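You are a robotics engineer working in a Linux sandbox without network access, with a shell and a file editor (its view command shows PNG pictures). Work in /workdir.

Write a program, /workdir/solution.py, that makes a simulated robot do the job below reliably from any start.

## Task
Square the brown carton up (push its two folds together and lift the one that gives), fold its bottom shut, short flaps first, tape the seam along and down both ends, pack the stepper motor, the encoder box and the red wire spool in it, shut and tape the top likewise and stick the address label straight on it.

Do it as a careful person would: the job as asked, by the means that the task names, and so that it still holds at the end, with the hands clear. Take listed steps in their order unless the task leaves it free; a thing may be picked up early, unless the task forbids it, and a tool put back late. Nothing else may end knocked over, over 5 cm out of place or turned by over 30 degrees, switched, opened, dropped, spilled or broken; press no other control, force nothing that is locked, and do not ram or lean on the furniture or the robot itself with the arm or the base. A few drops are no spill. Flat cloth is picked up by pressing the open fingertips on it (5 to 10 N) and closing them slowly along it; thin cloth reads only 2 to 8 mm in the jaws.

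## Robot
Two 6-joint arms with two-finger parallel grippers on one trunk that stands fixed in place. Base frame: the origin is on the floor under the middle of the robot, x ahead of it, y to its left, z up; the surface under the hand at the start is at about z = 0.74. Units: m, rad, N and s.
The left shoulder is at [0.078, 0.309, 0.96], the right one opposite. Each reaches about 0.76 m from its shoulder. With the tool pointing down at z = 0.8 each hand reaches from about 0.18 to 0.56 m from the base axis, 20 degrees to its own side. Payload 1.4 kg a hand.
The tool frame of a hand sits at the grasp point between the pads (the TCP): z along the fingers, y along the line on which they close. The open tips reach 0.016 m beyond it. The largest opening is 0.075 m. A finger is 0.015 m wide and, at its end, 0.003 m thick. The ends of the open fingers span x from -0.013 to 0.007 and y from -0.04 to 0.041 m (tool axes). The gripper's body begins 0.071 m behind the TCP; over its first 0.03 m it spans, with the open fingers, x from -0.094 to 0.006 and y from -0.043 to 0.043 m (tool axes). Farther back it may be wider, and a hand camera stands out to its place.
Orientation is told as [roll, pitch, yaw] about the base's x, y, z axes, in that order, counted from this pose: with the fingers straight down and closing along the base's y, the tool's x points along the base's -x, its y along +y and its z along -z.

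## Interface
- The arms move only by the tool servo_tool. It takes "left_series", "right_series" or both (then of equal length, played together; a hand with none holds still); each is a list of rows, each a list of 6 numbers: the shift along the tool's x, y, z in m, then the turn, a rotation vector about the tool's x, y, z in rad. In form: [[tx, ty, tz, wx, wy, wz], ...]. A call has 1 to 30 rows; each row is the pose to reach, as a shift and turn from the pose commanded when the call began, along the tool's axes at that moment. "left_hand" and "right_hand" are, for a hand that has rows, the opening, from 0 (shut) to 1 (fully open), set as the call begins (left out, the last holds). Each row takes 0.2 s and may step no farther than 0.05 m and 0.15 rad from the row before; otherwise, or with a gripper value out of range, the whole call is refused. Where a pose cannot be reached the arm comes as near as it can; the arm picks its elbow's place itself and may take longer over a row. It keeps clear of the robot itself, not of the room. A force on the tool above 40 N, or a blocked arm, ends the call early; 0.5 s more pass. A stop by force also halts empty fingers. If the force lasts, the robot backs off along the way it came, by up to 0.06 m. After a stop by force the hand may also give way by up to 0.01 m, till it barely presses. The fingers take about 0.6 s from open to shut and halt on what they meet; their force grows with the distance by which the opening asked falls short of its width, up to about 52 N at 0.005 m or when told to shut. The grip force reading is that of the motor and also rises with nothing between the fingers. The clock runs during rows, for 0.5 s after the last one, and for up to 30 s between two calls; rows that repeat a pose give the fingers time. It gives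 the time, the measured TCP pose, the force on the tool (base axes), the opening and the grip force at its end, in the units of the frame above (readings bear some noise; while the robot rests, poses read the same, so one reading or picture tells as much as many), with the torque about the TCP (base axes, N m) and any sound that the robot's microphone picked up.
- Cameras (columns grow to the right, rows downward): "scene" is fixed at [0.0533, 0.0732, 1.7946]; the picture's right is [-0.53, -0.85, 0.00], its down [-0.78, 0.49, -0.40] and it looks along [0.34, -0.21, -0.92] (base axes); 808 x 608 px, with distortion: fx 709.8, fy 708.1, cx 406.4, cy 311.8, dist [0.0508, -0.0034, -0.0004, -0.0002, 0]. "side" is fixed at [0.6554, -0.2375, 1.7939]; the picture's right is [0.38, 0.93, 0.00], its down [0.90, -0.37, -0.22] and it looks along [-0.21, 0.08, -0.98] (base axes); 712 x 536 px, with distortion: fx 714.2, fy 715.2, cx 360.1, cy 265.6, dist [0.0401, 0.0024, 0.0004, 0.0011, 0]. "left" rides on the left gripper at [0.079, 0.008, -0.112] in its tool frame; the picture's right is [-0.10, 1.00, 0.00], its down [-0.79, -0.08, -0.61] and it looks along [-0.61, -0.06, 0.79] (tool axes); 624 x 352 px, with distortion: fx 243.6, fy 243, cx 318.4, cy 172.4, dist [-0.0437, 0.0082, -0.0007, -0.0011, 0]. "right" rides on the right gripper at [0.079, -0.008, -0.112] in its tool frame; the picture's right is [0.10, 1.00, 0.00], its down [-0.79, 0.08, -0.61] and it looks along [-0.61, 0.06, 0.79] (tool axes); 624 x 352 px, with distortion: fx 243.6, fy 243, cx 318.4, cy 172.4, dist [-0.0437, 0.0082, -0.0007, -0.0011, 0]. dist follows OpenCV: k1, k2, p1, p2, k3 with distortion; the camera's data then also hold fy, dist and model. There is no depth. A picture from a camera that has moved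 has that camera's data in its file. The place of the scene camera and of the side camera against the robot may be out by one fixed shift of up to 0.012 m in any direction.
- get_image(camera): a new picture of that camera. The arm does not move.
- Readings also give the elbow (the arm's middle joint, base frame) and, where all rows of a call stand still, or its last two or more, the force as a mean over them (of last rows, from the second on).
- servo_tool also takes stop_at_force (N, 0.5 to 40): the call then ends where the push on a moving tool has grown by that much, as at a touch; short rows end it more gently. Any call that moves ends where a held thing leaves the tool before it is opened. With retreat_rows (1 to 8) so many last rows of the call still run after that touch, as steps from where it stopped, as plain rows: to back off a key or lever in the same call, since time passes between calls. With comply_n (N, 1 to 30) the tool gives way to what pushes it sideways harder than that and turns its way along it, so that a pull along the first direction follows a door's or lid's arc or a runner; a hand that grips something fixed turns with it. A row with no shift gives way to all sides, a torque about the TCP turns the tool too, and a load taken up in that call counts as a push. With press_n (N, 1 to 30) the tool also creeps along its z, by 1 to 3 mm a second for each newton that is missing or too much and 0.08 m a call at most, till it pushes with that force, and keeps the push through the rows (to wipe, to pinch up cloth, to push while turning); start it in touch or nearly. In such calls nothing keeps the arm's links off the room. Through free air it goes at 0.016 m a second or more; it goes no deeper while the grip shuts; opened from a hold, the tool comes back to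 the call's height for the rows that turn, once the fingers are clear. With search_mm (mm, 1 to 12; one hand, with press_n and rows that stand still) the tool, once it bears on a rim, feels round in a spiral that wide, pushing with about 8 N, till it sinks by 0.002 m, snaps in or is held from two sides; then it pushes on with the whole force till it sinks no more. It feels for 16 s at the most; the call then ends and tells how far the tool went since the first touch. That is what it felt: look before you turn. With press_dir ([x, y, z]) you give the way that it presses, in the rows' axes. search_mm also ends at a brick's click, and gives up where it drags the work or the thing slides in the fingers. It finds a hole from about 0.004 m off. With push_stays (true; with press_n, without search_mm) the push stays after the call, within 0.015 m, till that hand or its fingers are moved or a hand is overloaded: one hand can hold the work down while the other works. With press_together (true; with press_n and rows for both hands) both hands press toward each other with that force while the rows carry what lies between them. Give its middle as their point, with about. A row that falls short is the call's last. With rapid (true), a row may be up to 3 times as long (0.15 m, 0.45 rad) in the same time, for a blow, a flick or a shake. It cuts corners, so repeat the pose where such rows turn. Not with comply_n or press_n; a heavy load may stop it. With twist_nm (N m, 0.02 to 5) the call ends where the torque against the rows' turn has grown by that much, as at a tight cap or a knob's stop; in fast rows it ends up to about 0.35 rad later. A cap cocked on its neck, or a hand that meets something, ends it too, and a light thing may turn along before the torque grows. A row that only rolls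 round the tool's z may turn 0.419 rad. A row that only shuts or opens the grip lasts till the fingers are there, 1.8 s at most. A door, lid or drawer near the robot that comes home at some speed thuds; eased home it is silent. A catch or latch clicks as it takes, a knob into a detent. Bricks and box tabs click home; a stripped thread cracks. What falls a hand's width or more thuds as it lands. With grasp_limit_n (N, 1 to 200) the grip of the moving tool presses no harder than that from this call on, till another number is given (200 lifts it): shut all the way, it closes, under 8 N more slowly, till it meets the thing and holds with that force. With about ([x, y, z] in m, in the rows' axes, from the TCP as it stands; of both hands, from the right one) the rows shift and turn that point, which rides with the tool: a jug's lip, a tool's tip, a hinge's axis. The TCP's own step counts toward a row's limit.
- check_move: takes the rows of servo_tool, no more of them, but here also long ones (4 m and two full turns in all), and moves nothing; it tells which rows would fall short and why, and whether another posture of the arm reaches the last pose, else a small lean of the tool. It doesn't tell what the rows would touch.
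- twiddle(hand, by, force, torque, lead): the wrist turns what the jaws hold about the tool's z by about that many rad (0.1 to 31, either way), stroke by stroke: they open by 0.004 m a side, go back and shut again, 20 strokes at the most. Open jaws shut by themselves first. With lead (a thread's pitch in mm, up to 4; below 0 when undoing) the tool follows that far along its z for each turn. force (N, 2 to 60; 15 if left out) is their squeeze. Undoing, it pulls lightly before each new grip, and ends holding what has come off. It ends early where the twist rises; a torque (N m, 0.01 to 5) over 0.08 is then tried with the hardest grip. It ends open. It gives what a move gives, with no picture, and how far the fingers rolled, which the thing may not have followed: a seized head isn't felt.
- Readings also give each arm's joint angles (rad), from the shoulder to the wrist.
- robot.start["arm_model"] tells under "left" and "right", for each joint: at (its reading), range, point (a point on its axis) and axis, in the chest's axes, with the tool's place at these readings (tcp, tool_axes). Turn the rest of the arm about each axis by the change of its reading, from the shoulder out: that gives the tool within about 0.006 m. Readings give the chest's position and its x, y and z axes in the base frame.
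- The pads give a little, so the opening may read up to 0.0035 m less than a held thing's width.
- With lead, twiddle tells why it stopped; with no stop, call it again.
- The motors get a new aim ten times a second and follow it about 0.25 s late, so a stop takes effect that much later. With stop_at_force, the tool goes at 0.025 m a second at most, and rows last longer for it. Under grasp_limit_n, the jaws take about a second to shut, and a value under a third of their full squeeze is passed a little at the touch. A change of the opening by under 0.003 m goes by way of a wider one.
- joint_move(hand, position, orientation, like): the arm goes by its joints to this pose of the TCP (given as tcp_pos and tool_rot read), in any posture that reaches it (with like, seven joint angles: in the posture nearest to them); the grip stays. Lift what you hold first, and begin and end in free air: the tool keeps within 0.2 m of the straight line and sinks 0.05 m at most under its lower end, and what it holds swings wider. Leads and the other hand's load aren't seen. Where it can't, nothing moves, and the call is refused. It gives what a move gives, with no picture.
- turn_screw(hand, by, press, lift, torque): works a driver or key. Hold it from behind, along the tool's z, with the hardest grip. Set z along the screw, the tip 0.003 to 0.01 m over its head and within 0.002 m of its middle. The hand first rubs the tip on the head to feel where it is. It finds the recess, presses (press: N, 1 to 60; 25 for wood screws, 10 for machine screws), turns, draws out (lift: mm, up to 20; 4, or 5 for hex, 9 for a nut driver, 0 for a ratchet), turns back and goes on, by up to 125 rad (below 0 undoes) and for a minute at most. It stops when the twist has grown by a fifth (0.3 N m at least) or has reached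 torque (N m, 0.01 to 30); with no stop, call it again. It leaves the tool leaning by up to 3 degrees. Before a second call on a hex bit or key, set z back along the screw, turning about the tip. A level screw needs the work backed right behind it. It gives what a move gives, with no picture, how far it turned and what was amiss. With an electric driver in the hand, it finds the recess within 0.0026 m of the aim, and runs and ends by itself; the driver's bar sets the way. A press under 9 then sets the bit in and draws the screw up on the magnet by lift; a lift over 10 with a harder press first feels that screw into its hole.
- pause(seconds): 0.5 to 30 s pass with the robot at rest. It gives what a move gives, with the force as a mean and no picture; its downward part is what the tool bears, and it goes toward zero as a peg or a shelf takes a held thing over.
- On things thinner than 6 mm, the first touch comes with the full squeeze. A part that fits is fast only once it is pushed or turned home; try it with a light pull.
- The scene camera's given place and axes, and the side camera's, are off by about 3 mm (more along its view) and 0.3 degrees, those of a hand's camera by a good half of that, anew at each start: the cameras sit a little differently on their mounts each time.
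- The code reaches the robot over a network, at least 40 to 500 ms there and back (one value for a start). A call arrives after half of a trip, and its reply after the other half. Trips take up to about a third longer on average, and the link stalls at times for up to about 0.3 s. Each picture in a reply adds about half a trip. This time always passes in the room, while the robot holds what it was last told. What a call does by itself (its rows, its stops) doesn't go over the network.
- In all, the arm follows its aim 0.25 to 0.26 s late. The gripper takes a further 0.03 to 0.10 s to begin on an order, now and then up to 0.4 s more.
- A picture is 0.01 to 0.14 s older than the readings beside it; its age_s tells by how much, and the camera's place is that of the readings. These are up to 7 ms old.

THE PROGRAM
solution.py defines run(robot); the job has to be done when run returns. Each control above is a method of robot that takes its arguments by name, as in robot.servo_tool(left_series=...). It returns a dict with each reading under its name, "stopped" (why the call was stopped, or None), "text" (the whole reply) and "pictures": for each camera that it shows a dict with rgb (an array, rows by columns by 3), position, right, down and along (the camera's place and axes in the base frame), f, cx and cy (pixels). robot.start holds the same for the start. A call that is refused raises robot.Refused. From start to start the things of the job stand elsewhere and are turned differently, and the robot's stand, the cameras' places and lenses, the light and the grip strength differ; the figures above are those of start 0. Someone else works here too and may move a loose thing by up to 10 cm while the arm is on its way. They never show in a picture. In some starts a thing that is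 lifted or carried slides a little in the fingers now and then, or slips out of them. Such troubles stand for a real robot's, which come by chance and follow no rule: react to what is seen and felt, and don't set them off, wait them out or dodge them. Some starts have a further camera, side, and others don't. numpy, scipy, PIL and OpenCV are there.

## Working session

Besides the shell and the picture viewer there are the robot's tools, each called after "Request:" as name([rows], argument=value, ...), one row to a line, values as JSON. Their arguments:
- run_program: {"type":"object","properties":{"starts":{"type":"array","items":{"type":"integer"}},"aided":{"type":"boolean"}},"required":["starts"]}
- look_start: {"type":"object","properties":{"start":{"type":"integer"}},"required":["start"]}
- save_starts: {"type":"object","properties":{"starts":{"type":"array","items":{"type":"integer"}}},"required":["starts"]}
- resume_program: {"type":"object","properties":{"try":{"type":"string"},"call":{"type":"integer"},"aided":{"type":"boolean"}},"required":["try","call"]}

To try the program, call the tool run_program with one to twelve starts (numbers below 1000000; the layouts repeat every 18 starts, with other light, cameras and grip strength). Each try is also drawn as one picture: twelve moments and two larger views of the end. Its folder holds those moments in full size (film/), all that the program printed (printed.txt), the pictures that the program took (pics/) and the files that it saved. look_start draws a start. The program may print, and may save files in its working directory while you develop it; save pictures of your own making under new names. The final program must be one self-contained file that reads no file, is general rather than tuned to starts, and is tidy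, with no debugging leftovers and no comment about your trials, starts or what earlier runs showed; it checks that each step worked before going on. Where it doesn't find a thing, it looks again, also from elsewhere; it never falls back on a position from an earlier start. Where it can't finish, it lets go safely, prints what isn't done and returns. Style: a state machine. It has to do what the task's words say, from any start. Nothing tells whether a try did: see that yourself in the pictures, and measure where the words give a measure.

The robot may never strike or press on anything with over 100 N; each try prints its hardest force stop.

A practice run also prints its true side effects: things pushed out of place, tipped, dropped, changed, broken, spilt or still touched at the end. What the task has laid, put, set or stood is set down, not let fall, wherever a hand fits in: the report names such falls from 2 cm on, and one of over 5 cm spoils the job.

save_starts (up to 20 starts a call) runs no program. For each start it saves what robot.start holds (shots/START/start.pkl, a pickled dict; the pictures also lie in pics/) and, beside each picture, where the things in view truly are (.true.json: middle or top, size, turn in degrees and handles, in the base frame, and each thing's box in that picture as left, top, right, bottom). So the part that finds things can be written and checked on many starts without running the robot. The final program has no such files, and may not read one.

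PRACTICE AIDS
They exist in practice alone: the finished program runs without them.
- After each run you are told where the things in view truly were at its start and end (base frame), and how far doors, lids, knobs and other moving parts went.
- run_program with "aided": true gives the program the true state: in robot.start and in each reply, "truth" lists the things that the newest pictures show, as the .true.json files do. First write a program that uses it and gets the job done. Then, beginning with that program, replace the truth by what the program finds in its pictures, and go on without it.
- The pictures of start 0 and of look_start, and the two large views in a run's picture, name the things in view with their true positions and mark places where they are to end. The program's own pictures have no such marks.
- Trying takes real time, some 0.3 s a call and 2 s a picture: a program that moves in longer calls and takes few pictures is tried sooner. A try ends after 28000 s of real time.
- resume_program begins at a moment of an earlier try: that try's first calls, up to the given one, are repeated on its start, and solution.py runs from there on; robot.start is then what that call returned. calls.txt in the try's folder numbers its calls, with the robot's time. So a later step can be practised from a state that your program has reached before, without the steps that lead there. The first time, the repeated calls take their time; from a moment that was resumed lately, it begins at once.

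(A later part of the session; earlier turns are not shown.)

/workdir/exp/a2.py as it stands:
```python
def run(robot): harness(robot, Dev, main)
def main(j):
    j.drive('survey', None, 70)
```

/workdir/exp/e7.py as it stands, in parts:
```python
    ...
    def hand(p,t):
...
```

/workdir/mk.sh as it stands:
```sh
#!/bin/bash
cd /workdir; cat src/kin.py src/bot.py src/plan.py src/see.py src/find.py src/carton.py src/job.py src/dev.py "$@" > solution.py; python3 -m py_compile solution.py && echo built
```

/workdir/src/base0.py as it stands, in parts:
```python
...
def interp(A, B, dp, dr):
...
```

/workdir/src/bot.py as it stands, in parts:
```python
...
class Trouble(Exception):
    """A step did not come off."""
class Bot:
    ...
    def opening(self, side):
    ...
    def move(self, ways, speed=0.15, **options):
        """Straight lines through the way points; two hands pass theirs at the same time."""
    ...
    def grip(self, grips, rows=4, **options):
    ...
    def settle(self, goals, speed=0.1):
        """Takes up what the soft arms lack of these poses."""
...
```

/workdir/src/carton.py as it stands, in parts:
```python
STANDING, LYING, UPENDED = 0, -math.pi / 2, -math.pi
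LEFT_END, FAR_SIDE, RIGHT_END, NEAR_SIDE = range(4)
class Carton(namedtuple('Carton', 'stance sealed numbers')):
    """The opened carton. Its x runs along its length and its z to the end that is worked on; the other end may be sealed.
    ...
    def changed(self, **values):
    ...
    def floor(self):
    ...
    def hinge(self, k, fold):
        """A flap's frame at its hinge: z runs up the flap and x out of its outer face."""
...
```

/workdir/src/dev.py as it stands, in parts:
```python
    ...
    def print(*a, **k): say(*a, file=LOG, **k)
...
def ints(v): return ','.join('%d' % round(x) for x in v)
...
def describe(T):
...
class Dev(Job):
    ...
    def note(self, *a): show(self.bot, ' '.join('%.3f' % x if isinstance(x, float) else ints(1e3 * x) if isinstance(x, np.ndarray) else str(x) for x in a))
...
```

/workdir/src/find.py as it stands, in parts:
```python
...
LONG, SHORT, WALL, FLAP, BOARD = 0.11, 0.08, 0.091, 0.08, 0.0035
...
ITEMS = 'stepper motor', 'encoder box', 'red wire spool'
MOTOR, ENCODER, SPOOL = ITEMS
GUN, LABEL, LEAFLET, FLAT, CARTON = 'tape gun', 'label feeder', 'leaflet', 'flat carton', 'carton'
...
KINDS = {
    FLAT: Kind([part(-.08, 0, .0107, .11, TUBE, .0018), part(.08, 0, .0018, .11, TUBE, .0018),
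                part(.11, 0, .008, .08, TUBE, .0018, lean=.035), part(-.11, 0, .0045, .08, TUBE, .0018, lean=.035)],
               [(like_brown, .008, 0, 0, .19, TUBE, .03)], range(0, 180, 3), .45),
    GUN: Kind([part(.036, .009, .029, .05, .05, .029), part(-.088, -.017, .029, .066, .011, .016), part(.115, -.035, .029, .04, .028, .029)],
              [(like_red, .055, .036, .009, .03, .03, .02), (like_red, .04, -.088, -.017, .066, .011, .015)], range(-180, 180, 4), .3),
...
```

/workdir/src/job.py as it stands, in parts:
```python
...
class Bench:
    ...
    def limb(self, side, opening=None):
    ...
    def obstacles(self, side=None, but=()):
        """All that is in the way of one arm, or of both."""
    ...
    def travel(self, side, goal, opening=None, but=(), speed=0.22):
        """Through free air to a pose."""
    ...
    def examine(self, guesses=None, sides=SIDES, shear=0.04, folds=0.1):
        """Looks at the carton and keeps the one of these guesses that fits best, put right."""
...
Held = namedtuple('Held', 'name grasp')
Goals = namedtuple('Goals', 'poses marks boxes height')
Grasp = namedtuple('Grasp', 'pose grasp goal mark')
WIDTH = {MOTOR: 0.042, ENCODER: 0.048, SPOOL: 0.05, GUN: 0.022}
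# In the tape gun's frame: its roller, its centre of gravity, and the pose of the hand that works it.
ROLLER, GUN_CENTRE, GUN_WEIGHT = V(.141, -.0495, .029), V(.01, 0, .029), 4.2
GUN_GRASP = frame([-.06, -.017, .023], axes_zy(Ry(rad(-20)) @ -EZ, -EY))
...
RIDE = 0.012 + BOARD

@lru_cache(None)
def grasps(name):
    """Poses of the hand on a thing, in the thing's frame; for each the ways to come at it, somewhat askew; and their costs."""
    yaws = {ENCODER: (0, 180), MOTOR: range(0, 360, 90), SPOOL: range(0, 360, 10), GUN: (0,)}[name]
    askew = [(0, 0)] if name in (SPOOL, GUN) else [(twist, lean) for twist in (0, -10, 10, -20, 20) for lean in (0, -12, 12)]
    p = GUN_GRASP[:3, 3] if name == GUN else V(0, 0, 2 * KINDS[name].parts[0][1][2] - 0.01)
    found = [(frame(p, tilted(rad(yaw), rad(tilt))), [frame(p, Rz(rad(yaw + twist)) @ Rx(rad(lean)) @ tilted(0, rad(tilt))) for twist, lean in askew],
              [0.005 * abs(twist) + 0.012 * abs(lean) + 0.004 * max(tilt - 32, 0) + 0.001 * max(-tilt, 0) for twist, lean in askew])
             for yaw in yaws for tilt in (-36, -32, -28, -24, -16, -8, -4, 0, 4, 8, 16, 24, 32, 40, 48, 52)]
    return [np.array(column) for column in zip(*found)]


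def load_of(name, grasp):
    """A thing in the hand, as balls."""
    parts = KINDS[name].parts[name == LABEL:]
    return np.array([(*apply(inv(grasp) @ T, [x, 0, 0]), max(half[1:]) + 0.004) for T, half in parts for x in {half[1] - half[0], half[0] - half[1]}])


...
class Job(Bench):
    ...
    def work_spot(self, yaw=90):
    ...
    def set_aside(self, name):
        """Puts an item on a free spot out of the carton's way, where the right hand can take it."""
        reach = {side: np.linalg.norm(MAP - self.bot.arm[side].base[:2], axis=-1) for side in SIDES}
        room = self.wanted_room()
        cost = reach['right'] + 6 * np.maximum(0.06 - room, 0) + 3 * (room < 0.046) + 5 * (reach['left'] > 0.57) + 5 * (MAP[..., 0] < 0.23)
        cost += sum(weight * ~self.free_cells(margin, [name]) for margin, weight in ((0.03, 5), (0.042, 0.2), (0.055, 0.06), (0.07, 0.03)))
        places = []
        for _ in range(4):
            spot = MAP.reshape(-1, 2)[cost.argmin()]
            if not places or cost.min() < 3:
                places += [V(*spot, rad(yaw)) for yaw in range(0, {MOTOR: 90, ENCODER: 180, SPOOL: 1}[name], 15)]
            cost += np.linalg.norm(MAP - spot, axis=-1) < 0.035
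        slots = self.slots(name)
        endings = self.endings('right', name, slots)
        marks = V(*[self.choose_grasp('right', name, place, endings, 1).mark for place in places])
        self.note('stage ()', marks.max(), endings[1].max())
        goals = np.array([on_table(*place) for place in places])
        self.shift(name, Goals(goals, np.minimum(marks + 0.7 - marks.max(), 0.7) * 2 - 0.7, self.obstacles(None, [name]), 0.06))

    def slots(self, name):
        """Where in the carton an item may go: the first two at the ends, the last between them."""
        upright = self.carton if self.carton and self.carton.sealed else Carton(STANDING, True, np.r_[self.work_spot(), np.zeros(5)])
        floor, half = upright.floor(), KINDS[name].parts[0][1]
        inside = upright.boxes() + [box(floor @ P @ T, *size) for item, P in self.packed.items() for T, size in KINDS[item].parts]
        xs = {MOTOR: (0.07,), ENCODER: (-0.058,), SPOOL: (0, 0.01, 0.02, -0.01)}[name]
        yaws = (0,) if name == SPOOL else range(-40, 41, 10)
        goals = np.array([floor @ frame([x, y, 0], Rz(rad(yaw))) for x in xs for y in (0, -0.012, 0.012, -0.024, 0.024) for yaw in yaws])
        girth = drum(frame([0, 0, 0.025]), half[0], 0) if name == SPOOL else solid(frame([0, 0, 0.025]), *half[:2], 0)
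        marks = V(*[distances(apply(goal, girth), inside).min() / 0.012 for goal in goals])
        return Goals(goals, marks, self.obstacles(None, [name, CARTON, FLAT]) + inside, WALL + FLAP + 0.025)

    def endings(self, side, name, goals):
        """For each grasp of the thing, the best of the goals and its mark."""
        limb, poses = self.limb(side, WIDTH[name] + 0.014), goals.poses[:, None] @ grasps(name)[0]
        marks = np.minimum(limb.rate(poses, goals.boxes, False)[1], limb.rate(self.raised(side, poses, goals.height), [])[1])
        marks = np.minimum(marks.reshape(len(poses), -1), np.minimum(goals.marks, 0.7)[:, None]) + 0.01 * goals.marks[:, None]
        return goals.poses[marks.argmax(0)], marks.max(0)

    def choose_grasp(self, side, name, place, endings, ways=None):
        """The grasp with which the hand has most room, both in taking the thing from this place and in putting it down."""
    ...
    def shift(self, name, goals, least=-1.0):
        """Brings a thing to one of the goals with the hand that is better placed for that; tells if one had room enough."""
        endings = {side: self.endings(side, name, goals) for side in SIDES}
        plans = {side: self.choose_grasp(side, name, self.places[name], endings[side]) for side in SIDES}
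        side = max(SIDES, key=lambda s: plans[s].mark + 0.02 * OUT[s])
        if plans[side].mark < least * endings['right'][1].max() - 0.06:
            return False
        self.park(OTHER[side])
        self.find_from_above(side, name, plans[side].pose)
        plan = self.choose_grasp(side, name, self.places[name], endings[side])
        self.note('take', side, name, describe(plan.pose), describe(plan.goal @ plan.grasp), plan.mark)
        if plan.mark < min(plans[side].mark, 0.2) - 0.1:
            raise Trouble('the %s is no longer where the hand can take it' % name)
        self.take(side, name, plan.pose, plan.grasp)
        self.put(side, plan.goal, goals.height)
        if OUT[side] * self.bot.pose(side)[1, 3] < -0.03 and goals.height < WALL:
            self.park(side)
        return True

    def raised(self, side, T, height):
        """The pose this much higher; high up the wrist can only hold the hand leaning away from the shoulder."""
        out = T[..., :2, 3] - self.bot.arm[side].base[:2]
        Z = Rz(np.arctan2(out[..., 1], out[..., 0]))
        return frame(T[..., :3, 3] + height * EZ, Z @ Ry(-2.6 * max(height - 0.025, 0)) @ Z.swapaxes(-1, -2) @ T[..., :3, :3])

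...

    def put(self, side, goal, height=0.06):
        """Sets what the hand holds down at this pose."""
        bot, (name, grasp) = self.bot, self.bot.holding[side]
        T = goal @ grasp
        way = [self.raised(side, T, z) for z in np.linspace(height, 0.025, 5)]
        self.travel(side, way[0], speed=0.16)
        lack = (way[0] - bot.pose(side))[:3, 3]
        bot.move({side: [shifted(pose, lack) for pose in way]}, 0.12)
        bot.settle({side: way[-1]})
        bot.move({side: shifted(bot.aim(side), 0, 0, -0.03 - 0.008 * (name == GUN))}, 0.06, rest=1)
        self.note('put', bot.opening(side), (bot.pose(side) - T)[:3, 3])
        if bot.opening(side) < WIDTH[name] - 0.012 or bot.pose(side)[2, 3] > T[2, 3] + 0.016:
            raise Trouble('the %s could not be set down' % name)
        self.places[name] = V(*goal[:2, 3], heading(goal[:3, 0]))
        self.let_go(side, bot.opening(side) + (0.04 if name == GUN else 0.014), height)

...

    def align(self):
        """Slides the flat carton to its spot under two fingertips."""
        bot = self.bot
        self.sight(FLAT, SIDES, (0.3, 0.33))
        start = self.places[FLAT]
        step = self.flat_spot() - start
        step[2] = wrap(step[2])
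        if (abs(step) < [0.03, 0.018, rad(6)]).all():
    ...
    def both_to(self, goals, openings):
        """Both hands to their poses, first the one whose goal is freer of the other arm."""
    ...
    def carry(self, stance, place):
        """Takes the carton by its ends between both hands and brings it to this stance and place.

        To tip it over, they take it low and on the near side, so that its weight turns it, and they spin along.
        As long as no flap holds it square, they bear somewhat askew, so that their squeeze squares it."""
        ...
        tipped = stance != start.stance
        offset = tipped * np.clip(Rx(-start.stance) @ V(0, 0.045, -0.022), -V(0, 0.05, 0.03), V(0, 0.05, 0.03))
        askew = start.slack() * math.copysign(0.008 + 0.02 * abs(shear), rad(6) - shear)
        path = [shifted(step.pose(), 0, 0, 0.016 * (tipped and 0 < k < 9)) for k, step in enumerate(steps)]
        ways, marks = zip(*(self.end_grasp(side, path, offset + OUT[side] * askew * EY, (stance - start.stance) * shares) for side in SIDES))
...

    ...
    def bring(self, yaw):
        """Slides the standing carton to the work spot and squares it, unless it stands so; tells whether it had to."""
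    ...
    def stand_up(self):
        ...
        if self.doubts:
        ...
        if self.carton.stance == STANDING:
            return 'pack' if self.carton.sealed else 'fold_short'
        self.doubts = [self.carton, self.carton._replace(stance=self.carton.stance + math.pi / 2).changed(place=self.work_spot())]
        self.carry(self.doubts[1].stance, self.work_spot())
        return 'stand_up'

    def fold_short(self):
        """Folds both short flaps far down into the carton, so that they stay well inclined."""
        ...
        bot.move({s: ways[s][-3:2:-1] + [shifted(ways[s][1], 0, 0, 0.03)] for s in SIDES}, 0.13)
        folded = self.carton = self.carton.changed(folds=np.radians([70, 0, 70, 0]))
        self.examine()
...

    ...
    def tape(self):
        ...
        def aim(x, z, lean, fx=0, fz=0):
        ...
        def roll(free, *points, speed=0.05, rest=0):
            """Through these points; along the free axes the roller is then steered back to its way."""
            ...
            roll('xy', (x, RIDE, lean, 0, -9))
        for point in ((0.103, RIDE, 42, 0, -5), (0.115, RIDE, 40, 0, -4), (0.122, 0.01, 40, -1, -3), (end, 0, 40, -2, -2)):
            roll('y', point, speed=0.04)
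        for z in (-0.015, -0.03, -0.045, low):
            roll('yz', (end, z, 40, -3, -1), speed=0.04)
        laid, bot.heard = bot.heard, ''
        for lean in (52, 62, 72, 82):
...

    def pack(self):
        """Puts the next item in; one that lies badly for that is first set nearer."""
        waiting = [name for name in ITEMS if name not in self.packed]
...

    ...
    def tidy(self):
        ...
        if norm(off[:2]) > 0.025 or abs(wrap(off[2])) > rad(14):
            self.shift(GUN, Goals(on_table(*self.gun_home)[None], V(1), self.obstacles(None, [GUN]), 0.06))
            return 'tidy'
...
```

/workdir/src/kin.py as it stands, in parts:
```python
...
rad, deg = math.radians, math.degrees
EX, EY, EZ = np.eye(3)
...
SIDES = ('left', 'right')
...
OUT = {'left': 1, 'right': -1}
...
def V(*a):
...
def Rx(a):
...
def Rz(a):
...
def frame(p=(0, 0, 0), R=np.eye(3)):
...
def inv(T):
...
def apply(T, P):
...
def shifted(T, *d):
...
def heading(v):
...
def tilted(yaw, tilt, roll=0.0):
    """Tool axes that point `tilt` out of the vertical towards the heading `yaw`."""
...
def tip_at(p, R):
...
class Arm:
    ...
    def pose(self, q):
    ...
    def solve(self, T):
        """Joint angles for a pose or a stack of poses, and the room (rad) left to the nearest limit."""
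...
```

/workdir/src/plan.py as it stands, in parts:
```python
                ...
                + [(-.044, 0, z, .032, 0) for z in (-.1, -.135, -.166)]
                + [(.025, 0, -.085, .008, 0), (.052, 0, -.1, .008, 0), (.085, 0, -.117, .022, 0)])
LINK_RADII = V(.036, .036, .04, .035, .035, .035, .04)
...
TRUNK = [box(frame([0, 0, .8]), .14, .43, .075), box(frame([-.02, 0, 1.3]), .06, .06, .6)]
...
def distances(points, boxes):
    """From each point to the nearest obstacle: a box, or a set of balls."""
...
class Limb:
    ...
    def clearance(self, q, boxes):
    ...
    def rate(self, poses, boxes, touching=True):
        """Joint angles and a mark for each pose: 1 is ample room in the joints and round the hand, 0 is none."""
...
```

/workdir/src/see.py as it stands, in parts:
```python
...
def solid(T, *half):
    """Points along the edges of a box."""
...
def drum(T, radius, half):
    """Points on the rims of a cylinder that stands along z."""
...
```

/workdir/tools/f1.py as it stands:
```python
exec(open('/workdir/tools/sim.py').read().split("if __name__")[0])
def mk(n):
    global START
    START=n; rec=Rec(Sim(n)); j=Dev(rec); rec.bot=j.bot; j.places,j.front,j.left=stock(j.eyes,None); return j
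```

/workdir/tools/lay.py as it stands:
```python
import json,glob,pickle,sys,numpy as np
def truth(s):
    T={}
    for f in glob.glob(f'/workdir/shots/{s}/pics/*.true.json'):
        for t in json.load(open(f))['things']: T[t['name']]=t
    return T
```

```bash
cd /workdir && cp src/job.py old/job_043.py && python3 - <<'EOF'
import re
p='src/job.py'; s=open(p).read()
def rep(a,b,n=1):
    global s
    assert s.count(a)==n,(a,s.count(a))
    s=s.replace(a,b)
# tape: last edge in closed loop
rep("""        for point in ((0.103, RIDE, 42, 0, -5), (0.115, RIDE, 40, 0, -4), (0.122, 0.01, 40, -1, -3), (end, 0, 40, -2, -2)):
            roll('y', point, speed=0.04)
        for z in (-0.015, -0.03, -0.045, low):
            roll('yz', (end, z, 40, -3, -1), speed=0.04)
""","""        roll('xy', (0.1, RIDE, 42, 0, -4))
        for step in range(8):
            z = roll('xy', (0.108 + 0.004 * step, RIDE - 0.002 * step, 40, 0, -2.5), speed=0.04)[2]
            if z < 0:
                break
        trim[0] = 0
        for z in np.linspace(min(z, -0.012), low, 4):
            roll('yz', (end, z, 40, -3), speed=0.04)
""")
# flips
rep("""        offset = tipped * np.clip(Rx(-start.stance) @ V(0, 0.045, -0.022), -V(0, 0.05, 0.03), V(0, 0.05, 0.03))
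""","""        offset = tipped * (V(0, -0.002, 0.03) if start.stance == LYING else V(0, -0.032, 0.008))
""")
rep("0.016 * (tipped and 0 < k < 9)","0.012 * (tipped and 0 < k < 9)")
rep("""        To tip it over, they take it low and on the near side, so that its weight turns it, and they spin along.""",
"""        To tip it over, they take it on the near side, so that its weight turns it, and they spin along.""")
rep("""            return 'pack' if self.carton.sealed else 'fold_short'
        self.doubts = [self.carton, self.carton._replace(stance=self.carton.stance + math.pi / 2).changed(place=self.work_spot())]
        self.carry(self.doubts[1].stance, self.work_spot())
""","""            return 'flare' if self.carton.sealed else 'fold_short'
        self.doubts = [self.carton] + [self.carton._replace(stance=stance).changed(place=self.work_spot()) for stance in (LYING, STANDING)]
        self.carry(self.carton.stance + math.pi / 2, self.work_spot())
""")
# short flaps
a=s.index("    def fold_short(self):"); b=s.index("        folded = self.carton = self.carton.changed(folds=np.radians([70, 0, 70, 0]))")
s=s[:a]+'''    def on_short_flap(self, side, face, folds, tilts):
        """A hand's closed tips on the outer (1) or inner (-1) face of the short flap on its side, at these folds."""
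        k = LEFT_END if side == 'left' else RIGHT_END
        bearing = heading(-self.carton.hinge(k, 0)[:3, 0])
        strokes = [[tip_at(apply(self.carton.hinge(k, rad(fold)), [0.005 * face, 0, 0.055]), tilted(bearing + OUT[side] * rad(turn), rad(tilt)))
                    for fold, tilt in zip(folds, tilts)] for turn in (15, 5, 25, -5, 35)]
        marks = [min(self.limb(side, 0).rate([shifted(way[0], 0, 0, 0.05 * (face < 0))] + way, TRUNK)[1].min(), 0.7) for way in strokes]
        self.note(side, describe(strokes[np.argmax(marks)][0]), max(marks))
        return strokes[np.argmax(marks)]

    def fold_short(self):
        """Folds both short flaps far down into the carton, so that they stay well inclined."""
        bot = self.bot
        self.examine()
        if self.bring(90):
            return 'fold_short'
        self.carton = self.carton.changed(shear=0)
        folds = np.linspace(*((-75, 140) if self.carton.sealed else (-35, 160)), 9)
        ways = {s: self.on_short_flap(s, 1, folds, np.interp(folds, (0, 90, 135), (60, 44, 29))) for s in SIDES}
        self.both_to({s: ways[s][0] for s in SIDES}, dict.fromkeys(SIDES, 0.0))
        bot.settle({s: ways[s][0] for s in SIDES})
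        bot.move({s: ways[s][1:] for s in SIDES}, 0.1, rest=2)
        self.note('short')
        bot.move({s: ways[s][-3:3:-1] + [shifted(ways[s][np.argmin(abs(folds))], 0, 0, 0.03)] for s in SIDES}, 0.13)
'''+s[b:]
rep("""    def pack(self):
""",'''    def flare(self):
        """Bends the short flaps outward, so that a hand has room to reach in."""
        bot = self.bot
        self.examine()
        if self.bring(90):
            return 'flare'
        ways = {s: self.on_short_flap(s, -1, (40, 10, -20, -50, -75, -95), (32, 32, 32, 32, 28, 24)) for s in SIDES}
        self.both_to({s: shifted(ways[s][0], 0, 0, 0.05) for s in SIDES}, dict.fromkeys(SIDES, 0.0))
        bot.move(ways, 0.1, rest=2)
        self.note('flared')
        bot.move({s: ways[s][-2:1:-1] + [shifted(ways[s][1], 0, 0, 0.045)] for s in SIDES}, 0.13)
        self.carton = self.carton.changed(folds=FLARED)
        self.examine(folds=0.25)
        return 'pack' if max(self.carton.numbers[4::2]) < rad(-22) else 'flare'

    def pack(self):
''')
rep("Goals = namedtuple('Goals', 'poses marks boxes height')","Goals = namedtuple('Goals', 'poses marks boxes height middle', defaults=(0.06, None))\nFLARED = np.radians([-40, 0, -40, 0])")
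rep("self.obstacles(None, [name]), 0.06))","self.obstacles(None, [name])))")
rep("self.obstacles(None, [GUN]), 0.06))","self.obstacles(None, [GUN])))")
rep("""        upright = self.carton if self.carton and self.carton.sealed else Carton(STANDING, True, np.r_[self.work_spot(), np.zeros(5)])
""","""        upright = self.carton if self.carton and self.carton.sealed else Carton(STANDING, True, np.r_[self.work_spot(), 0, FLARED])
""")
rep("""        xs = {MOTOR: (0.07,), ENCODER: (-0.058,), SPOOL: (0, 0.01, 0.02, -0.01)}[name]
        yaws = (0,) if name == SPOOL else range(-40, 41, 10)
        goals = np.array([floor @ frame([x, y, 0], Rz(rad(yaw))) for x in xs for y in (0, -0.012, 0.012, -0.024, 0.024) for yaw in yaws])
        girth = drum(frame([0, 0, 0.025]), half[0], 0) if name == SPOOL else solid(frame([0, 0, 0.025]), *half[:2], 0)
        marks = V(*[distances(apply(goal, girth), inside).min() / 0.012 for goal in goals])
        return Goals(goals, marks, self.obstacles(None, [name, CARTON, FLAT]) + inside, WALL + FLAP + 0.025)
""","""        xs = {MOTOR: (0.08,), ENCODER: (-0.064,), SPOOL: (0, 0.008, 0.016, 0.024)}[name]
        yaws = (0,) if name == SPOOL else range(-20, 21, 10)
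        goals = np.array([floor @ frame([x, y, 0], Rz(rad(yaw))) for x in xs for y in (0, -0.012, 0.012) for yaw in yaws])
        girth = drum(frame([0, 0, 0.025]), half[0], 0) if name == SPOOL else solid(frame([0, 0, 0.025]), *half[:2], 0)
        marks = V(*[distances(apply(goal, girth), inside).min() / (0.02 if name == SPOOL else 0.007) for goal in goals])
        return Goals(goals, marks, self.obstacles(None, [name, CARTON, FLAT]) + inside, WALL + FLAP + 0.025, floor[:3, 3])
""")
rep("""        marks = np.minimum(limb.rate(poses, goals.boxes, False)[1], limb.rate(self.raised(side, poses, goals.height), [])[1])
        marks = np.minimum(marks.reshape(len(poses), -1), np.minimum(goals.marks, 0.7)[:, None]) + 0.01 * goals.marks[:, None]
""","""        marks = np.minimum(goals.marks, 0.9)[:, None] * np.ones(poses.shape[:2])
        for z in np.linspace(0, goals.height, 1 + round(goals.height / 0.05)):
            ok = marks > -0.5
            marks[ok] = np.minimum(marks[ok], limb.rate(self.raised(side, poses[ok], z, goals.middle), goals.boxes, False)[1])
        marks += 0.01 * goals.marks[:, None]
""")
rep("        self.put(side, plan.goal, goals.height)\n","        self.put(side, plan.goal, goals.height, goals.middle)\n")
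rep('''    def raised(self, side, T, height):
        """The pose this much higher; high up the wrist can only hold the hand leaning away from the shoulder."""
        out = T[..., :2, 3] - self.bot.arm[side].base[:2]
        Z = Rz(np.arctan2(out[..., 1], out[..., 0]))
        return frame(T[..., :3, 3] + height * EZ, Z @''','''    def raised(self, side, T, height, middle=None):
        """The pose this much higher, and nearer to a middle; high up the wrist can only hold the hand leaning away from the shoulder."""
        p = T[..., :3, 3]
        out, inward = p - self.bot.arm[side].base, 0 if middle is None else (middle - p) * [2, 2, 0]
        Z = Rz(np.arctan2(out[..., 1], out[..., 0]))
        return frame(p + height * (EZ + inward), Z @''')
a=s.index("    def put(self"); b=s.index("    def align(self")
s=s[:a]+'''    def put(self, side, goal, height=0.06, middle=None):
        """Sets what the hand holds down at this pose."""
        bot, (name, grasp) = self.bot, self.bot.holding[side]
        T = goal @ grasp
        way = [self.raised(side, T, z, middle) for z in np.linspace(height, 0.025, 5)]
        self.travel(side, way[0], speed=0.16)
        lack = (way[0] - bot.pose(side))[:3, 3]
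        bot.move({side: [shifted(pose, lack) for pose in way]}, 0.12)
        if bot.pose(side)[2, 3] < way[-1][2, 3] + 0.02:
            bot.settle({side: way[-1]})
            bot.move({side: shifted(bot.aim(side), (T - way[-1])[:3, 3] - (0.013 if name == GUN else 0.005) * EZ)}, 0.06, rest=1)
        self.note('put', bot.opening(side), (bot.pose(side) - T)[:3, 3])
        if bot.opening(side) < WIDTH[name] / 2 or bot.pose(side)[2, 3] > T[2, 3] + 0.016:
            bot.move({side: way[::-1]}, 0.12)
            raise Trouble('the %s could not be set down' % name)
        self.places[name] = V(*goal[:2, 3], heading(goal[:3, 0]))
        self.let_go(side, bot.opening(side) + (0.04 if name == GUN else 0.014), height, middle)

    def let_go(self, side, opening, height=0.06, middle=None):
        self.bot.holding.pop(side, None)
        self.bot.grip({side: opening}, 3, grasp_limit_n=200)
        self.bot.move({side: [self.raised(side, self.bot.pose(side), z, middle) for z in np.linspace(0, height, 5)[1:]]}, 0.15)

'''+s[b:]
open(p,'w').write(s)
EOF
grep -n "self.base" src/kin.py | head -3; cat tools/all.sh; sed -n 1,12p tools/sim.py | cut -c1-260; cat src/dev.py | sed -n 60,119p
```

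```text
136:        self.base = V(pts[0, 0], pts[0, 1], pts[1, 2])
137:        flat = (pts - self.base) @ Rz(q[0])
152:        points = [self.base + self.ahead * out]
#!/bin/bash
cd /workdir; a=${@:-$(seq 0 17)}; echo $a | tr ' ' '\n' | xargs -P2 -I{} sh -c "python3 tools/sim.py {} > /tmp/sim{}.txt 2>&1"
for n in $a; do grep -v "^tap\|^real\|File \"\|Traceback" /tmp/sim$n.txt | sed 's/== #.*//' | tr '\n' ' ' | sed 's/--- start//; s/take //g; s/red wire //g; s/stepper //g; s/ box//g; s/  */ /g' | cut -c1-${W:-300}; echo; done | grep .
# kinematic stand-in for the robot: checks that a script runs
_s=open('/workdir/solution.py').read()
for _m in ('the fingertips have','the carton has slipped','the near flap is not', 'the flaps do not','the %s was not gr','the %s could not be set'): _s=_s.replace("raise Trouble('"+_m,"str('"+_m)
exec(compile(_s,'/workdir/solution.py','exec'))
import json
sys.path.insert(0,'/workdir/tools')
from lay import truth as _truth
class Sim:
    W=0
    class Refused(Exception): pass
    def __init__(s,n):
        s.start=pickle.load(open(f'/workdir/shots/{n}/start.pkl','rb')); s.start['truth']=list(_truth(n).values()); s.now=dict(s.start); s.arm={k:Arm(s.start,k) for k in SIDES}
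    return frame((f + k) / 2, np.column_stack([x, np.cross(z, x), z]))
def layout(n):
    import json
    T = {}
    for f in glob.glob('/workdir/shots/*/pics/*.true.json'):
        if int(f.split('/')[3]) % 18 == n % 18: T.update({t['name']: t for t in json.load(open(f))['things']})
    return T
X0 = [.22, .17, .22, .22, .32, .32, .27, .27, .37, .22, .27, .17, .27, .32, .22, .32, .27, .22]
GY = [-.561, -.511, -.561, -.511, -.511, -.561, -.561, -.611, -.511, -.511, -.511, -.561, -.661, -.611, -.611, -.611, -.561, -.661]
def true_pose(t): return on_table(*t['centre'][:2], rad(t['yaw']))
def plain(v): return ('NT', type(v).__name__, *v) if hasattr(v, '_fields') else [plain(x) for x in v] if isinstance(v, list) else v
def unplain(v): return globals()[v[1]](*v[2:]) if isinstance(v, tuple) and v[:1] == ('NT',) else [unplain(x) for x in v] if isinstance(v, list) else v
def harness(robot, cls, main):
    rec = Rec(robot); t0 = time.time(); now = robot.start
    if FROM:
        old = pickle.load(open(glob.glob('/workdir/runs/%03d_start%d/state.pkl' % (FROM[0], START))[0], 'rb'))
        rec.start = dict(old['start'], pictures=old['pictures']); rec.n = FROM[1]; rec.saves = [s for s in old['saves'] if s[0] <= FROM[1]]
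        rec.truth = dict(old['log'][FROM[1]]['truth']); rec.take(now)
    rec.start0 = {k: v for k, v in rec.start.items() if k != 'pictures'}; rec.pictures = rec.start['pictures']
    job = cls(rec); rec.bot = b = job.bot
    def mark(tag):
        rec.saves.append((rec.n, tag, pickle.dumps(({k: plain(v) for k, v in job.__dict__.items() if k not in ('bot', 'eyes', 'mark')}, (b.flaws, {k: tuple(v) for k, v in b.holding.items()}), b.sent, b.now if 'pictures' not in b.now else {k: v for k, v in b.now.items() if k != 'pictures'}, job.eyes.errors, job.eyes.doubt, job.eyes.cast))))
        print('== #%d t=%.0f %s' % (rec.n, b.now['t'], tag)); rec.save()
    job.mark = mark
    if FROM:
        s = [s for s in rec.saves if s[0] == FROM[1]][0]; d, (b.flaws, b.holding), b.sent, b.now, job.eyes.errors, job.eyes.doubt, job.eyes.cast = pickle.loads(s[2]); job.__dict__.update({k: unplain(v) for k, v in d.items()}); rec.saves = [x for x in rec.saves if x[0] < FROM[1]]; b.holding = {k: Held(*v) for k, v in b.holding.items()}
    try: main(job)
    except Exception: print(''.join(l for l in traceback.format_exc().splitlines(True)[-9:] if '^^' not in l and '~~' not in l)); say('FAILED')
    finally: mark('end'); print('real %.0f s, sim %.0f' % (time.time() - t0, b.now['t']))
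def true_places(b):
    T = dict(layout(START)); T.update(b.robot.truth); x0, gy = X0[START % 18], GY[START % 18]; pl = lambda n, d=0: V(*T[n]['centre'][:2], rad(T[n]['yaw'] + d))
    o = {GUN: pl('red tape gun') if 'red tape gun' in T else V(x0 + .224, gy, rad(10)), LABEL: pl('address label', -90), **{n: pl(n) for n in ITEMS}}
    try:
        o[FLAT] = true_flat(T); B = true_box(T); x = B[:3, 0] * np.sign(B[1, 0]); o[CARTON] = V(B[0, 3], B[1, 3], heading(x))
    except Exception: pass
    return o
PER = {FLAT: 180, ENCODER: 180, MOTOR: 90, SPOOL: 1, CARTON: 180}
def perr(n, p, t): return '%d,%d,%d' % (*((p[:2] - t[:2]) * 1e3).round(), round(deg(wrap(p[2] - t[2], rad(PER.get(n, 360))))))
class Dev(Job):
    P = {}; TROUBLES = 3; troubles = 0
    def recover(self): self.troubles += 1; self.note('RECOVER'); Job.recover(self)
    def note(self, *a): show(self.bot, ' '.join('%.3f' % x if isinstance(x, float) else ints(1e3 * x) if isinstance(x, np.ndarray) else str(x) for x in a))
    def trace(self, name, fit):
        t = true_places(self.bot).get(name)
        print('#%d fit %s share %.2f err %s %s%s' % (self.bot.robot.n, name, fit.share, perr(name, fit.numbers, t) if t is not None else '-', np.degrees(fit.numbers[3:]).round().astype(int) if len(fit.numbers) > 3 else '', cs(self.bot) if name == CARTON else ''))
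    def roller_note(self, S, place, point):
        b = self.bot; g = b.robot.fresh.get('red tape gun'); G = b.pose('right') @ inv(b.holding['right'].grasp)
        print('#%d roll aim %s lean %d at %s F %s%s %s|%s' % (b.robot.n, ints(1e3 * V(*point[:2])), point[2], ints(1e3 * place), ints(S[:3, :3].T @ b.now['right_force']),
              ' err %s' % ints(1e3 * S[:3, :3].T @ (g['centre'] - apply(G, [0, 0, .029]))) if g else '', ' '.join(w for w in ('rip', 'snap') if any(w in l for l in b.now['text'].split('\n') if l.startswith('heard'))), cs(b)))
    def label_note(self):
        t = self.bot.robot.fresh.get('address label'); self.note('label', {k: v for k, v in t.items() if k not in ('box', 'name', 'size')} if t else '')
    def drive(self, state, until=None, most=60):
        state = state or self.state
        for _ in range(most):
            self.state = state; self.mark(state)
            if state == until or state is None: return
            self.bot.tag = state; state = self.step(state)
            if self.troubles > self.TROUBLES: print('TOO MUCH TROUBLE'); return
            if self.state == 'survey' and self.places:
                T = true_places(self.bot); print(' '.join('%s:%s' % (n[:3], perr(n, p, T[n])) for n, p in self.places.items() if n in T))
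```

```bash
cd /workdir && ./mk.sh exp/a2.py && time (echo 0 3 8 12 | tr ' ' '\n' | xargs -P2 -I{} sh -c "python3 tools/sim.py {} > /tmp/sim{}.txt 2>&1"); for n in 0 3 8 12; do echo "--- $n"; awk '/flare/{on=1} on' /tmp/sim$n.txt | grep -v "^==\|fit \|^tap" | cut -c1-100 | head -24; done
```

```text
built
--- 0
  left (-75 32 0) 0.70;  right (74 32 0) 0.70;== #204 t=462 pack
  stage () 0.63 0.82;  take left stepper motor (0 0 16) (0 0 -60) 0.74;== #221 t=490 pack
  take right stepper motor (59 40 0) (90 40 0) 0.63;== #238 t=524 pack
  take right encoder box (-170 7 180) (-80 7 180) 0.34;== #255 t=563 pack
  take right red wire spool (-10 7 0) (80 7 0) 0.62;== #272 t=602 pack
  left (-75 59 0) 0.70;  right (64 59 0) 0.70;== #281 t=625 fold_long
  pins (-82 62 0)0.78 (82 62 14)0.46 (82 62 89)0.61 1.13;== #295 t=654 fold_far
  far (0 59 -20) (0 50 -20) 1.00;== #300 t=669 turn
  carry (-77 65 -36) 0.94 (83 66 29) 0.66;== #308 t=688 turn
  gun () 1.00 0;== #318 t=710 tape
  beside (-100 61 -44) 1.00 0.10 0.23;== #357 t=787 return_gun
  gun () 1.00 6;== #364 t=802 check_seam
  label (-6 70 89) (180 70 89) 1.00;== #374 t=828 stick_label
  lay (-51 52 89) 1.00 1.00;  rub (75 19 0) 1.00;== #386 t=863 tidy
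real 95 s, sim 868
--- 3
  left (-75 32 0) 0.70;  right (74 32 0) 0.70;== #190 t=433 pack
  stage () 0.63 0.82;  take left stepper motor (4 24 0) (-135 24 0) 0.71;== #207 t=464 pack
  take right stepper motor (34 49 -15) (80 48 0) 0.65;== #224 t=499 pack
  take right encoder box (146 33 -21) (-80 32 0) 0.44;== #242 t=540 pack
  take right red wire spool (-10 7 0) (80 7 0) 0.51;== #259 t=581 pack
  left (-75 59 0) 0.70;  right (64 59 0) 0.70;== #268 t=604 fold_long
  pins (-82 61 0)0.78 (81 61 14)0.46 (81 62 89)0.61 1.13;== #282 t=633 fold_far
  far (0 59 -20) (0 50 -20) 1.00;== #287 t=648 turn
  carry (-77 65 -36) 0.94 (82 52 40) 0.86;== #295 t=666 turn
  gun () 1.00 0;== #305 t=688 tape
  beside (-100 61 -44) 1.00 0.10 0.23;== #344 t=765 return_gun
  gun () 1.00 10;== #351 t=780 check_seam
  label (-25 70 89) (180 70 89) 1.00;== #361 t=807 stick_label
  lay (-51 52 89) 1.00 1.00;  rub (75 19 0) 1.00;== #373 t=842 tidy
real 92 s, sim 847
--- 8
  left (-65 32 0) 0.70;  right (74 32 0) 0.70;== #190 t=439 pack
  take right stepper motor (0 48 0) (80 48 0) 0.79;== #207 t=472 pack
  stage () 0.62 0.59;  take left encoder box (0 0 6) (0 0 -135) -0.49;pack: a pose is out of reach
  stage () 0.62 0.59;  take left encoder box (0 0 6) (0 0 -135) -0.49;pack: a pose is out of reach
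  stage () 0.62 0.59;  take left encoder box (0 0 6) (0 0 -135) -0.49;pack: a pose is out of reach
  stage () 0.62 0.59;  take left encoder box (0 0 6) (0 0 -135) -0.49;pack: a pose is out of reach
TOO MUCH TROUBLE
real 70 s, sim 614
--- 12
  left (-75 32 0) 0.70;  right (74 32 0) 0.70;== #183 t=421 pack
  stage () 0.63 0.82;  take right stepper motor (-28 26 27) (75 24 0) -0.00;== #201 t=463 pack
  take right stepper motor (64 49 -15) (80 48 0) 0.65;== #218 t=498 pack
  stage () 0.59 0.55;  take right encoder box (-84 11 -89) (0 0 -165) 0.50;== #237 t=548 pack
  take right encoder box (-15 32 0) (-80 32 0) 0.59;== #254 t=583 pack
  take right red wire spool (0 15 0) (90 15 0) 0.39;== #272 t=629 pack
  left (-75 59 0) 0.70;  right (64 59 0) 0.70;== #281 t=652 fold_long
  pins (-81 62 0)0.78 (81 62 14)0.46 (82 61 89)0.61 1.13;== #295 t=681 fold_far
  far (0 59 -20) (0 50 -20) 1.00;== #300 t=696 turn
  carry (-77 65 -36) 0.94 (83 66 29) 0.66;== #308 t=715 turn
  gun () 1.00 0;== #318 t=738 tape
  beside (-100 61 -44) 1.00 0.10 0.23;== #356 t=814 return_gun
  gun () 0.76 4;== #362 t=828 check_seam
  label (-15 65 -89) (144 65 -89) -0.09;== #372 t=852 stick_label
  lay (-93 51 -102) 1.00 0.26;  rub (75 19 0) 1.00;== #384 t=886 tidy
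real 110 s, sim 892
real	3m29.773s
user	5m19.979s
sys	0m9.569s
```

```bash
cd /workdir && cat > tools/p9.py <<'EOF'
exec(open('/workdir/tools/f1.py').read())
import sys
for n in (0,8):
    j=mk(n); j.places.pop(FLAT); j.carton=Carton(STANDING,True,np.r_[j.work_spot(),0,np.radians([-float(sys.argv[1]),0,-float(sys.argv[1]),0])])
    for name in ITEMS:
        g=j.slots(name); G=grasps(name)[0]
        for side in SIDES:
            e=j.endings(side,name,g); out={}
            for k in range(len(G)):
                T=e[0][k]@G[k]; 
                # signed tilt along the camera side
                t=int(round(deg(math.asin(-T[2,0]))))
                key=(t, int(np.sign(T[1,0])))
                if key not in out or e[1][k]>out[key][0]: out[key]=(e[1][k],k)
            print(n,name[:5],side,' '.join('%d%s:%.2f'%(t,'L' if s>0 else 'R',m) for (t,s),(m,k) in sorted(out.items(),key=lambda a:(a[0][1],a[0][0])) if m>0.15))
            if side=='right': best=e[0][e[1].argmax()]
        j.packed[name]=inv(j.carton.floor())@best
EOF
python3 tools/p9.py 40; python3 tools/p9.py 52 | grep right
```

```text
0 stepp left 
0 stepp right 40R:0.63 48R:0.82 52R:0.82 -16L:0.21
0 encod left 40L:0.56 48L:0.29 52L:0.22
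0 encod right -28R:0.36 -24R:0.51 -16R:0.33 -8R:0.37 -4R:0.16 24L:0.16 32L:0.55 40L:0.36 48L:0.29 52L:0.19
0 red w left 
0 red w right 0R:0.42 4R:0.48 8R:0.48 16R:0.58 -16L:0.22 -8L:0.23 -4L:0.34 0L:0.43 4L:0.48 8L:0.40
8 stepp left 
8 stepp right 40R:0.63 48R:0.82 52R:0.82
8 encod left 48L:0.29 52L:0.22
8 encod right -28R:0.36 -24R:0.44 -16R:0.29 -8R:0.36 -4R:0.16 24L:0.16 32L:0.59 40L:0.41 48L:0.29 52L:0.22
8 red w left 
8 red w right 0R:0.42 4R:0.48 8R:0.48 16R:0.58 -16L:0.18 -8L:0.21 -4L:0.31 0L:0.39 4L:0.45 8L:0.40
0 stepp right 32R:0.20 40R:0.64 48R:0.82 52R:0.82 -16L:0.21 -8L:0.24
0 encod right -28R:0.36 -24R:0.51 -16R:0.33 -8R:0.37 -4R:0.51 0R:0.34 24L:0.27 32L:0.55 40L:0.36 48L:0.29 52L:0.19
0 red w right 0R:0.42 4R:0.48 8R:0.48 16R:0.58 -16L:0.22 -8L:0.23 -4L:0.34 0L:0.43 4L:0.48 8L:0.44
8 stepp right 32R:0.20 40R:0.64 48R:0.82 52R:0.82 -8L:0.38
8 encod right -28R:0.36 -24R:0.44 -16R:0.29 -8R:0.36 -4R:0.49 0R:0.32 24L:0.43 32L:0.59 40L:0.41 48L:0.29 52L:0.22
8 red w right 0R:0.42 4R:0.48 8R:0.48 16R:0.58 -16L:0.18 -8L:0.21 -4L:0.31 0L:0.39 4L:0.45 8L:0.46
```

```bash
cd /workdir && cat > tools/p10.py <<'EOF'
exec(open('/workdir/tools/f1.py').read())
import sys
n=0
j=mk(n); j.places.pop(FLAT); j.carton=Carton(STANDING,True,np.r_[j.work_spot(),0,np.radians([-float(sys.argv[1]),0,-float(sys.argv[1]),0])])
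for name in ITEMS:
    g=j.slots(name); G=grasps(name)[0]; side='right'
    e=j.endings(side,name,g); out={}
    for k in range(len(G)):
        T=e[0][k]@G[k]; key=(int(round(deg(math.asin(-T[2,0])))), int(np.sign(T[1,0])))
        if key not in out or e[1][k]>out[key][0]: out[key]=(e[1][k],k)
    limb=j.limb(side,WIDTH[name]+.014)
    for (t,s),(m,k) in sorted(out.items(),key=lambda a:-a[1][0])[:5]:
        T=e[0][k]@G[k]; txt=''
        for z in np.linspace(0,g.height,5):
            q,room=limb.arm.solve(j.raised(side,T,z,g.middle)[None]); c=limb.clearance(q,g.boxes)[0]; b=(c/limb.room).argmin()
            txt+=' | j%.2f b%s %dmm'%(room[0]/.3, ints(1e3*limb.local[b]) if b<len(limb.local) else 'L%d'%(b-len(limb.local)),1e3*c[b])
        print(name[:5],'%d%s %.2f'%(t,'L' if s>0 else 'R',m),ints(1e3*apply(inv(j.carton.floor()),T[:3,3])),txt)
    j.packed[name]=inv(j.carton.floor())@e[0][e[1].argmax()]
EOF
python3 tools/p10.py 48
```

```text
stepp 48R 0.82 80,0,30  | j2.30 b-60,36,-45 16mm | j2.17 b85,0,-117 18mm | j1.92 b-5,32,-71 18mm | j1.77 b85,0,-117 33mm | j1.70 b85,0,-117 43mm
stepp 52R 0.82 80,0,30  | j2.16 b85,0,-117 16mm | j2.03 b85,0,-117 17mm | j1.78 b-5,32,-71 18mm | j1.63 b-5,32,-71 32mm | j1.56 b85,0,-117 42mm
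stepp 40R 0.64 80,12,30  | j2.75 b-60,-36,-45 12mm | j2.65 b-45,32,-71 18mm | j2.41 b-5,32,-71 16mm | j2.28 b-5,32,-71 41mm | j2.25 b85,0,-117 65mm
stepp -8L 0.24 80,12,30  | j0.23 b85,0,-117 4mm | j0.31 b-5,-32,-71 19mm | j0.39 b-83,-32,-71 16mm | j0.48 b-85,-36,-52 28mm | j0.55 b-85,-36,-52 58mm
stepp -16L 0.21 80,12,30  | j0.37 bL1 3mm | j0.45 b-5,-32,-71 19mm | j0.54 b-45,-32,-71 16mm | j0.62 b-85,-36,-52 25mm | j0.68 b-85,-36,-52 50mm
encod 32L 0.55 -64,12,35  | j0.91 b-60,-39,-45 13mm | j0.83 b-5,-32,-71 14mm | j0.73 b-4,-42,-45 7mm | j0.64 b-4,-42,-45 32mm | j0.54 b-5,-32,-71 93mm
encod -24R 0.51 -64,0,35  | j2.43 b-85,-39,-52 10mm | j2.18 b-83,32,-71 14mm | j2.17 b-83,32,-71 11mm | j2.11 b-85,39,-52 19mm | j2.02 b-85,39,-52 56mm
encod -4R 0.49 -64,12,35  | j2.72 b85,0,-117 9mm | j2.46 b-30,42,-45 13mm | j2.45 b-30,42,-45 10mm | j2.41 b-60,39,-45 42mm | j2.35 b-60,39,-45 83mm
encod -8R 0.37 -64,0,35  | j2.35 bL1 7mm | j2.42 b-83,32,-71 14mm | j2.47 b-85,39,-52 11mm | j2.44 b-85,39,-52 35mm | j2.39 b-60,39,-45 74mm
encod 40L 0.36 -64,-12,35  | j1.42 bL1 7mm | j1.33 b85,0,-117 18mm | j1.21 b85,0,-117 13mm | j1.09 b85,0,-117 29mm | j0.98 b85,0,-117 68mm
red w 16R 0.58 16,0,28  | j3.16 b-85,-40,-52 11mm | j3.08 b85,0,-117 14mm | j2.83 b85,0,-117 19mm | j2.70 b85,0,-117 48mm | j2.68 b85,0,-117 81mm
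red w 8R 0.48 16,12,28  | j2.90 b-85,-40,-52 9mm | j2.70 b-30,43,-45 12mm | j2.76 b-30,43,-45 8mm | j2.77 b-4,43,-45 30mm | j2.76 b-60,40,-45 90mm
red w 4R 0.48 8,12,28  | j2.78 b-85,-40,-52 12mm | j2.58 b-30,43,-45 12mm | j2.64 b-30,43,-45 8mm | j2.65 b-60,40,-45 44mm | j2.63 b-60,40,-45 87mm
red w 4L 0.48 16,12,28  | j0.48 bL1 9mm | j0.50 b-30,-43,-45 12mm | j0.53 b-30,-43,-45 9mm | j0.56 b-60,-40,-45 32mm | j0.58 b-60,-40,-45 69mm
red w 8L 0.44 8,12,28  | j0.44 bL1 9mm | j0.45 b-30,-43,-45 12mm | j0.47 b-30,-43,-45 8mm | j0.49 b-60,-40,-45 36mm | j0.51 b-60,-40,-45 73mm
```

```bash
cd /workdir && python3 - <<'EOF'
p='src/job.py'; s=open(p).read()
def rep(a,b,n=1):
    global s
    assert s.count(a)==n,(a,s.count(a))
    s=s.replace(a,b)
a=s.index("@lru_cache(None)\ndef grasps"); b=s.index("def load_of")
s=s[:a]+'''@lru_cache(None)
def grasps(name):
    """Poses of the hand on a thing, in the thing's frame; for each the ways to come at it, square or somewhat askew; and their costs."""
    askew = [(0, 0)] if name in (SPOOL, GUN) else [(twist, lean) for twist in (0, -10, 10, -20, 20) for lean in (0, -12, 12)]
    ways = [(yaw + twist, lean, 0.005 * abs(twist) + 0.012 * abs(lean)) for twist, lean in askew for yaw in range(0, 360, ALIKE[name])]
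    p = GUN_GRASP[:3, 3] if name == GUN else V(0, 0, 2 * KINDS[name].parts[0][1][2] - 0.01)
    found = [(frame(p, tilted(0, rad(tilt))), [frame(p, Rz(rad(yaw)) @ Rx(rad(lean)) @ tilted(0, rad(tilt))) for yaw, lean, _ in ways],
              [cost + 0.004 * max(tilt - 32, 0) + 0.001 * max(-tilt, 0) for _, _, cost in ways])
             for tilt in (-36, -32, -28, -24, -16, -8, -4, 0, 4, 8, 12, 16, 20, 24, 28, 32, 36, 40, 44, 48, 52)]
    return [np.array(column) for column in zip(*found)]


'''+s[b:]
rep("""# In the tape gun's frame""","""# Turned by so many degrees, a thing is the same to the hand.
ALIKE = {MOTOR: 90, ENCODER: 180, SPOOL: 10, GUN: 360}
# In the tape gun's frame""")
rep("range(0, {MOTOR: 90, ENCODER: 180, SPOOL: 1}[name], 15)]","range(0, ALIKE[name], 15)]")
rep("""        limb, poses = self.limb(side, WIDTH[name] + 0.014), goals.poses[:, None] @ grasps(name)[0]
        marks = np.minimum(goals.marks, 0.9)[:, None] * np.ones(poses.shape[:2])
""","""        places = np.concatenate([goals.poses @ frame(R=Rz(rad(yaw))) for yaw in range(0, 360, ALIKE[name])])
        limb, poses = self.limb(side, WIDTH[name] + 0.014), places[:, None] @ grasps(name)[0]
        own = np.resize(goals.marks, len(places))[:, None]
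        marks = np.minimum(own, 0.9) * np.ones(poses.shape[:2])
""")
rep("""        marks += 0.01 * goals.marks[:, None]
        return goals.poses[marks.argmax(0)], marks.max(0)
""","""        marks += 0.01 * own
        return places[marks.argmax(0)], marks.max(0)
""")
rep("self.choose_grasp('right', name, place, endings, 1).mark","self.choose_grasp('right', name, place, endings, 360 // ALIKE[name]).mark")
open(p,'w').write(s)
p='src/plan.py'; s=open(p).read()
rep("[(.025, 0, -.085, .008, 0), (.052, 0, -.1, .008, 0), (.085, 0, -.117, .022, 0)])","[(x, 0, -.071 - .55 * x, .008, 0) for x in (.013, .027, .041, .055)] + [(.085, 0, -.117, .022, 0)])")
open(p,'w').write(s)
EOF
./mk.sh exp/a2.py && time (echo 0 3 8 12 | tr ' ' '\n' | xargs -P2 -I{} sh -c "python3 tools/sim.py {} > /tmp/sim{}.txt 2>&1"); for n in 0 3 8 12; do echo "--- $n"; grep "take \(left\|right\)\|pack:\|room:\|real\|Error" /tmp/sim$n.txt | sed 's/== #.*//' | cut -c1-100; done
```

```text
built
--- 0
  stage () 0.72 0.69;  take left red wire spool (0 0 107) (0 0 0) 0.74;
  stage () 0.67 0.67;  take left encoder box (0 0 28) (0 0 60) 0.74;
  take right stepper motor (53 44 0) (90 44 0) 0.66;
  take right encoder box (109 32 0) (-80 32 0) 0.54;
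  take right red wire spool (-10 15 0) (70 15 0) 0.61;
real 104 s, sim 837
--- 3
  stage () 0.73 0.69;  take left red wire spool (0 0 94) (0 0 0) 0.74;
  take right stepper motor (94 48 0) (80 48 0) 0.79;
  take right encoder box (-4 24 -180) (-80 24 180) 0.46;
  take right red wire spool (110 4 0) (90 4 0) 0.62;
real 95 s, sim 809
--- 8
  stage () 0.79 0.82;  take left stepper motor (-104 7 0) (0 7 0) 0.74;
  take right stepper motor (0 48 0) (80 48 0) 0.79;
  stage () 0.62 0.59;  take left encoder box (0 0 6) (0 0 0) 0.74;
  take right encoder box (0 32 0) (-80 32 0) 0.62;
  stage () 0.61 0.58;  take left red wire spool (-19 24 0) (0 24 0) 0.74;
  take right red wire spool (49 15 0) (70 15 0) 0.61;
  take right tape gun (32 27 0) (10 27 0) 0.95;
real 106 s, sim 898
--- 12
  stage () 0.73 0.70;  take left red wire spool (0 0 131) (0 0 -20) 0.74;
  stage () 0.79 0.82;  take right stepper motor (56 32 0) (90 32 0) 0.59;
  take right stepper motor (90 44 0) (90 44 0) 0.77;
  take right encoder box (-39 26 152) (-80 24 180) 0.39;
  take right red wire spool (160 4 0) (90 4 0) 0.62;
real 98 s, sim 823
real	3m25.657s
user	5m51.201s
sys	0m12.161s
```

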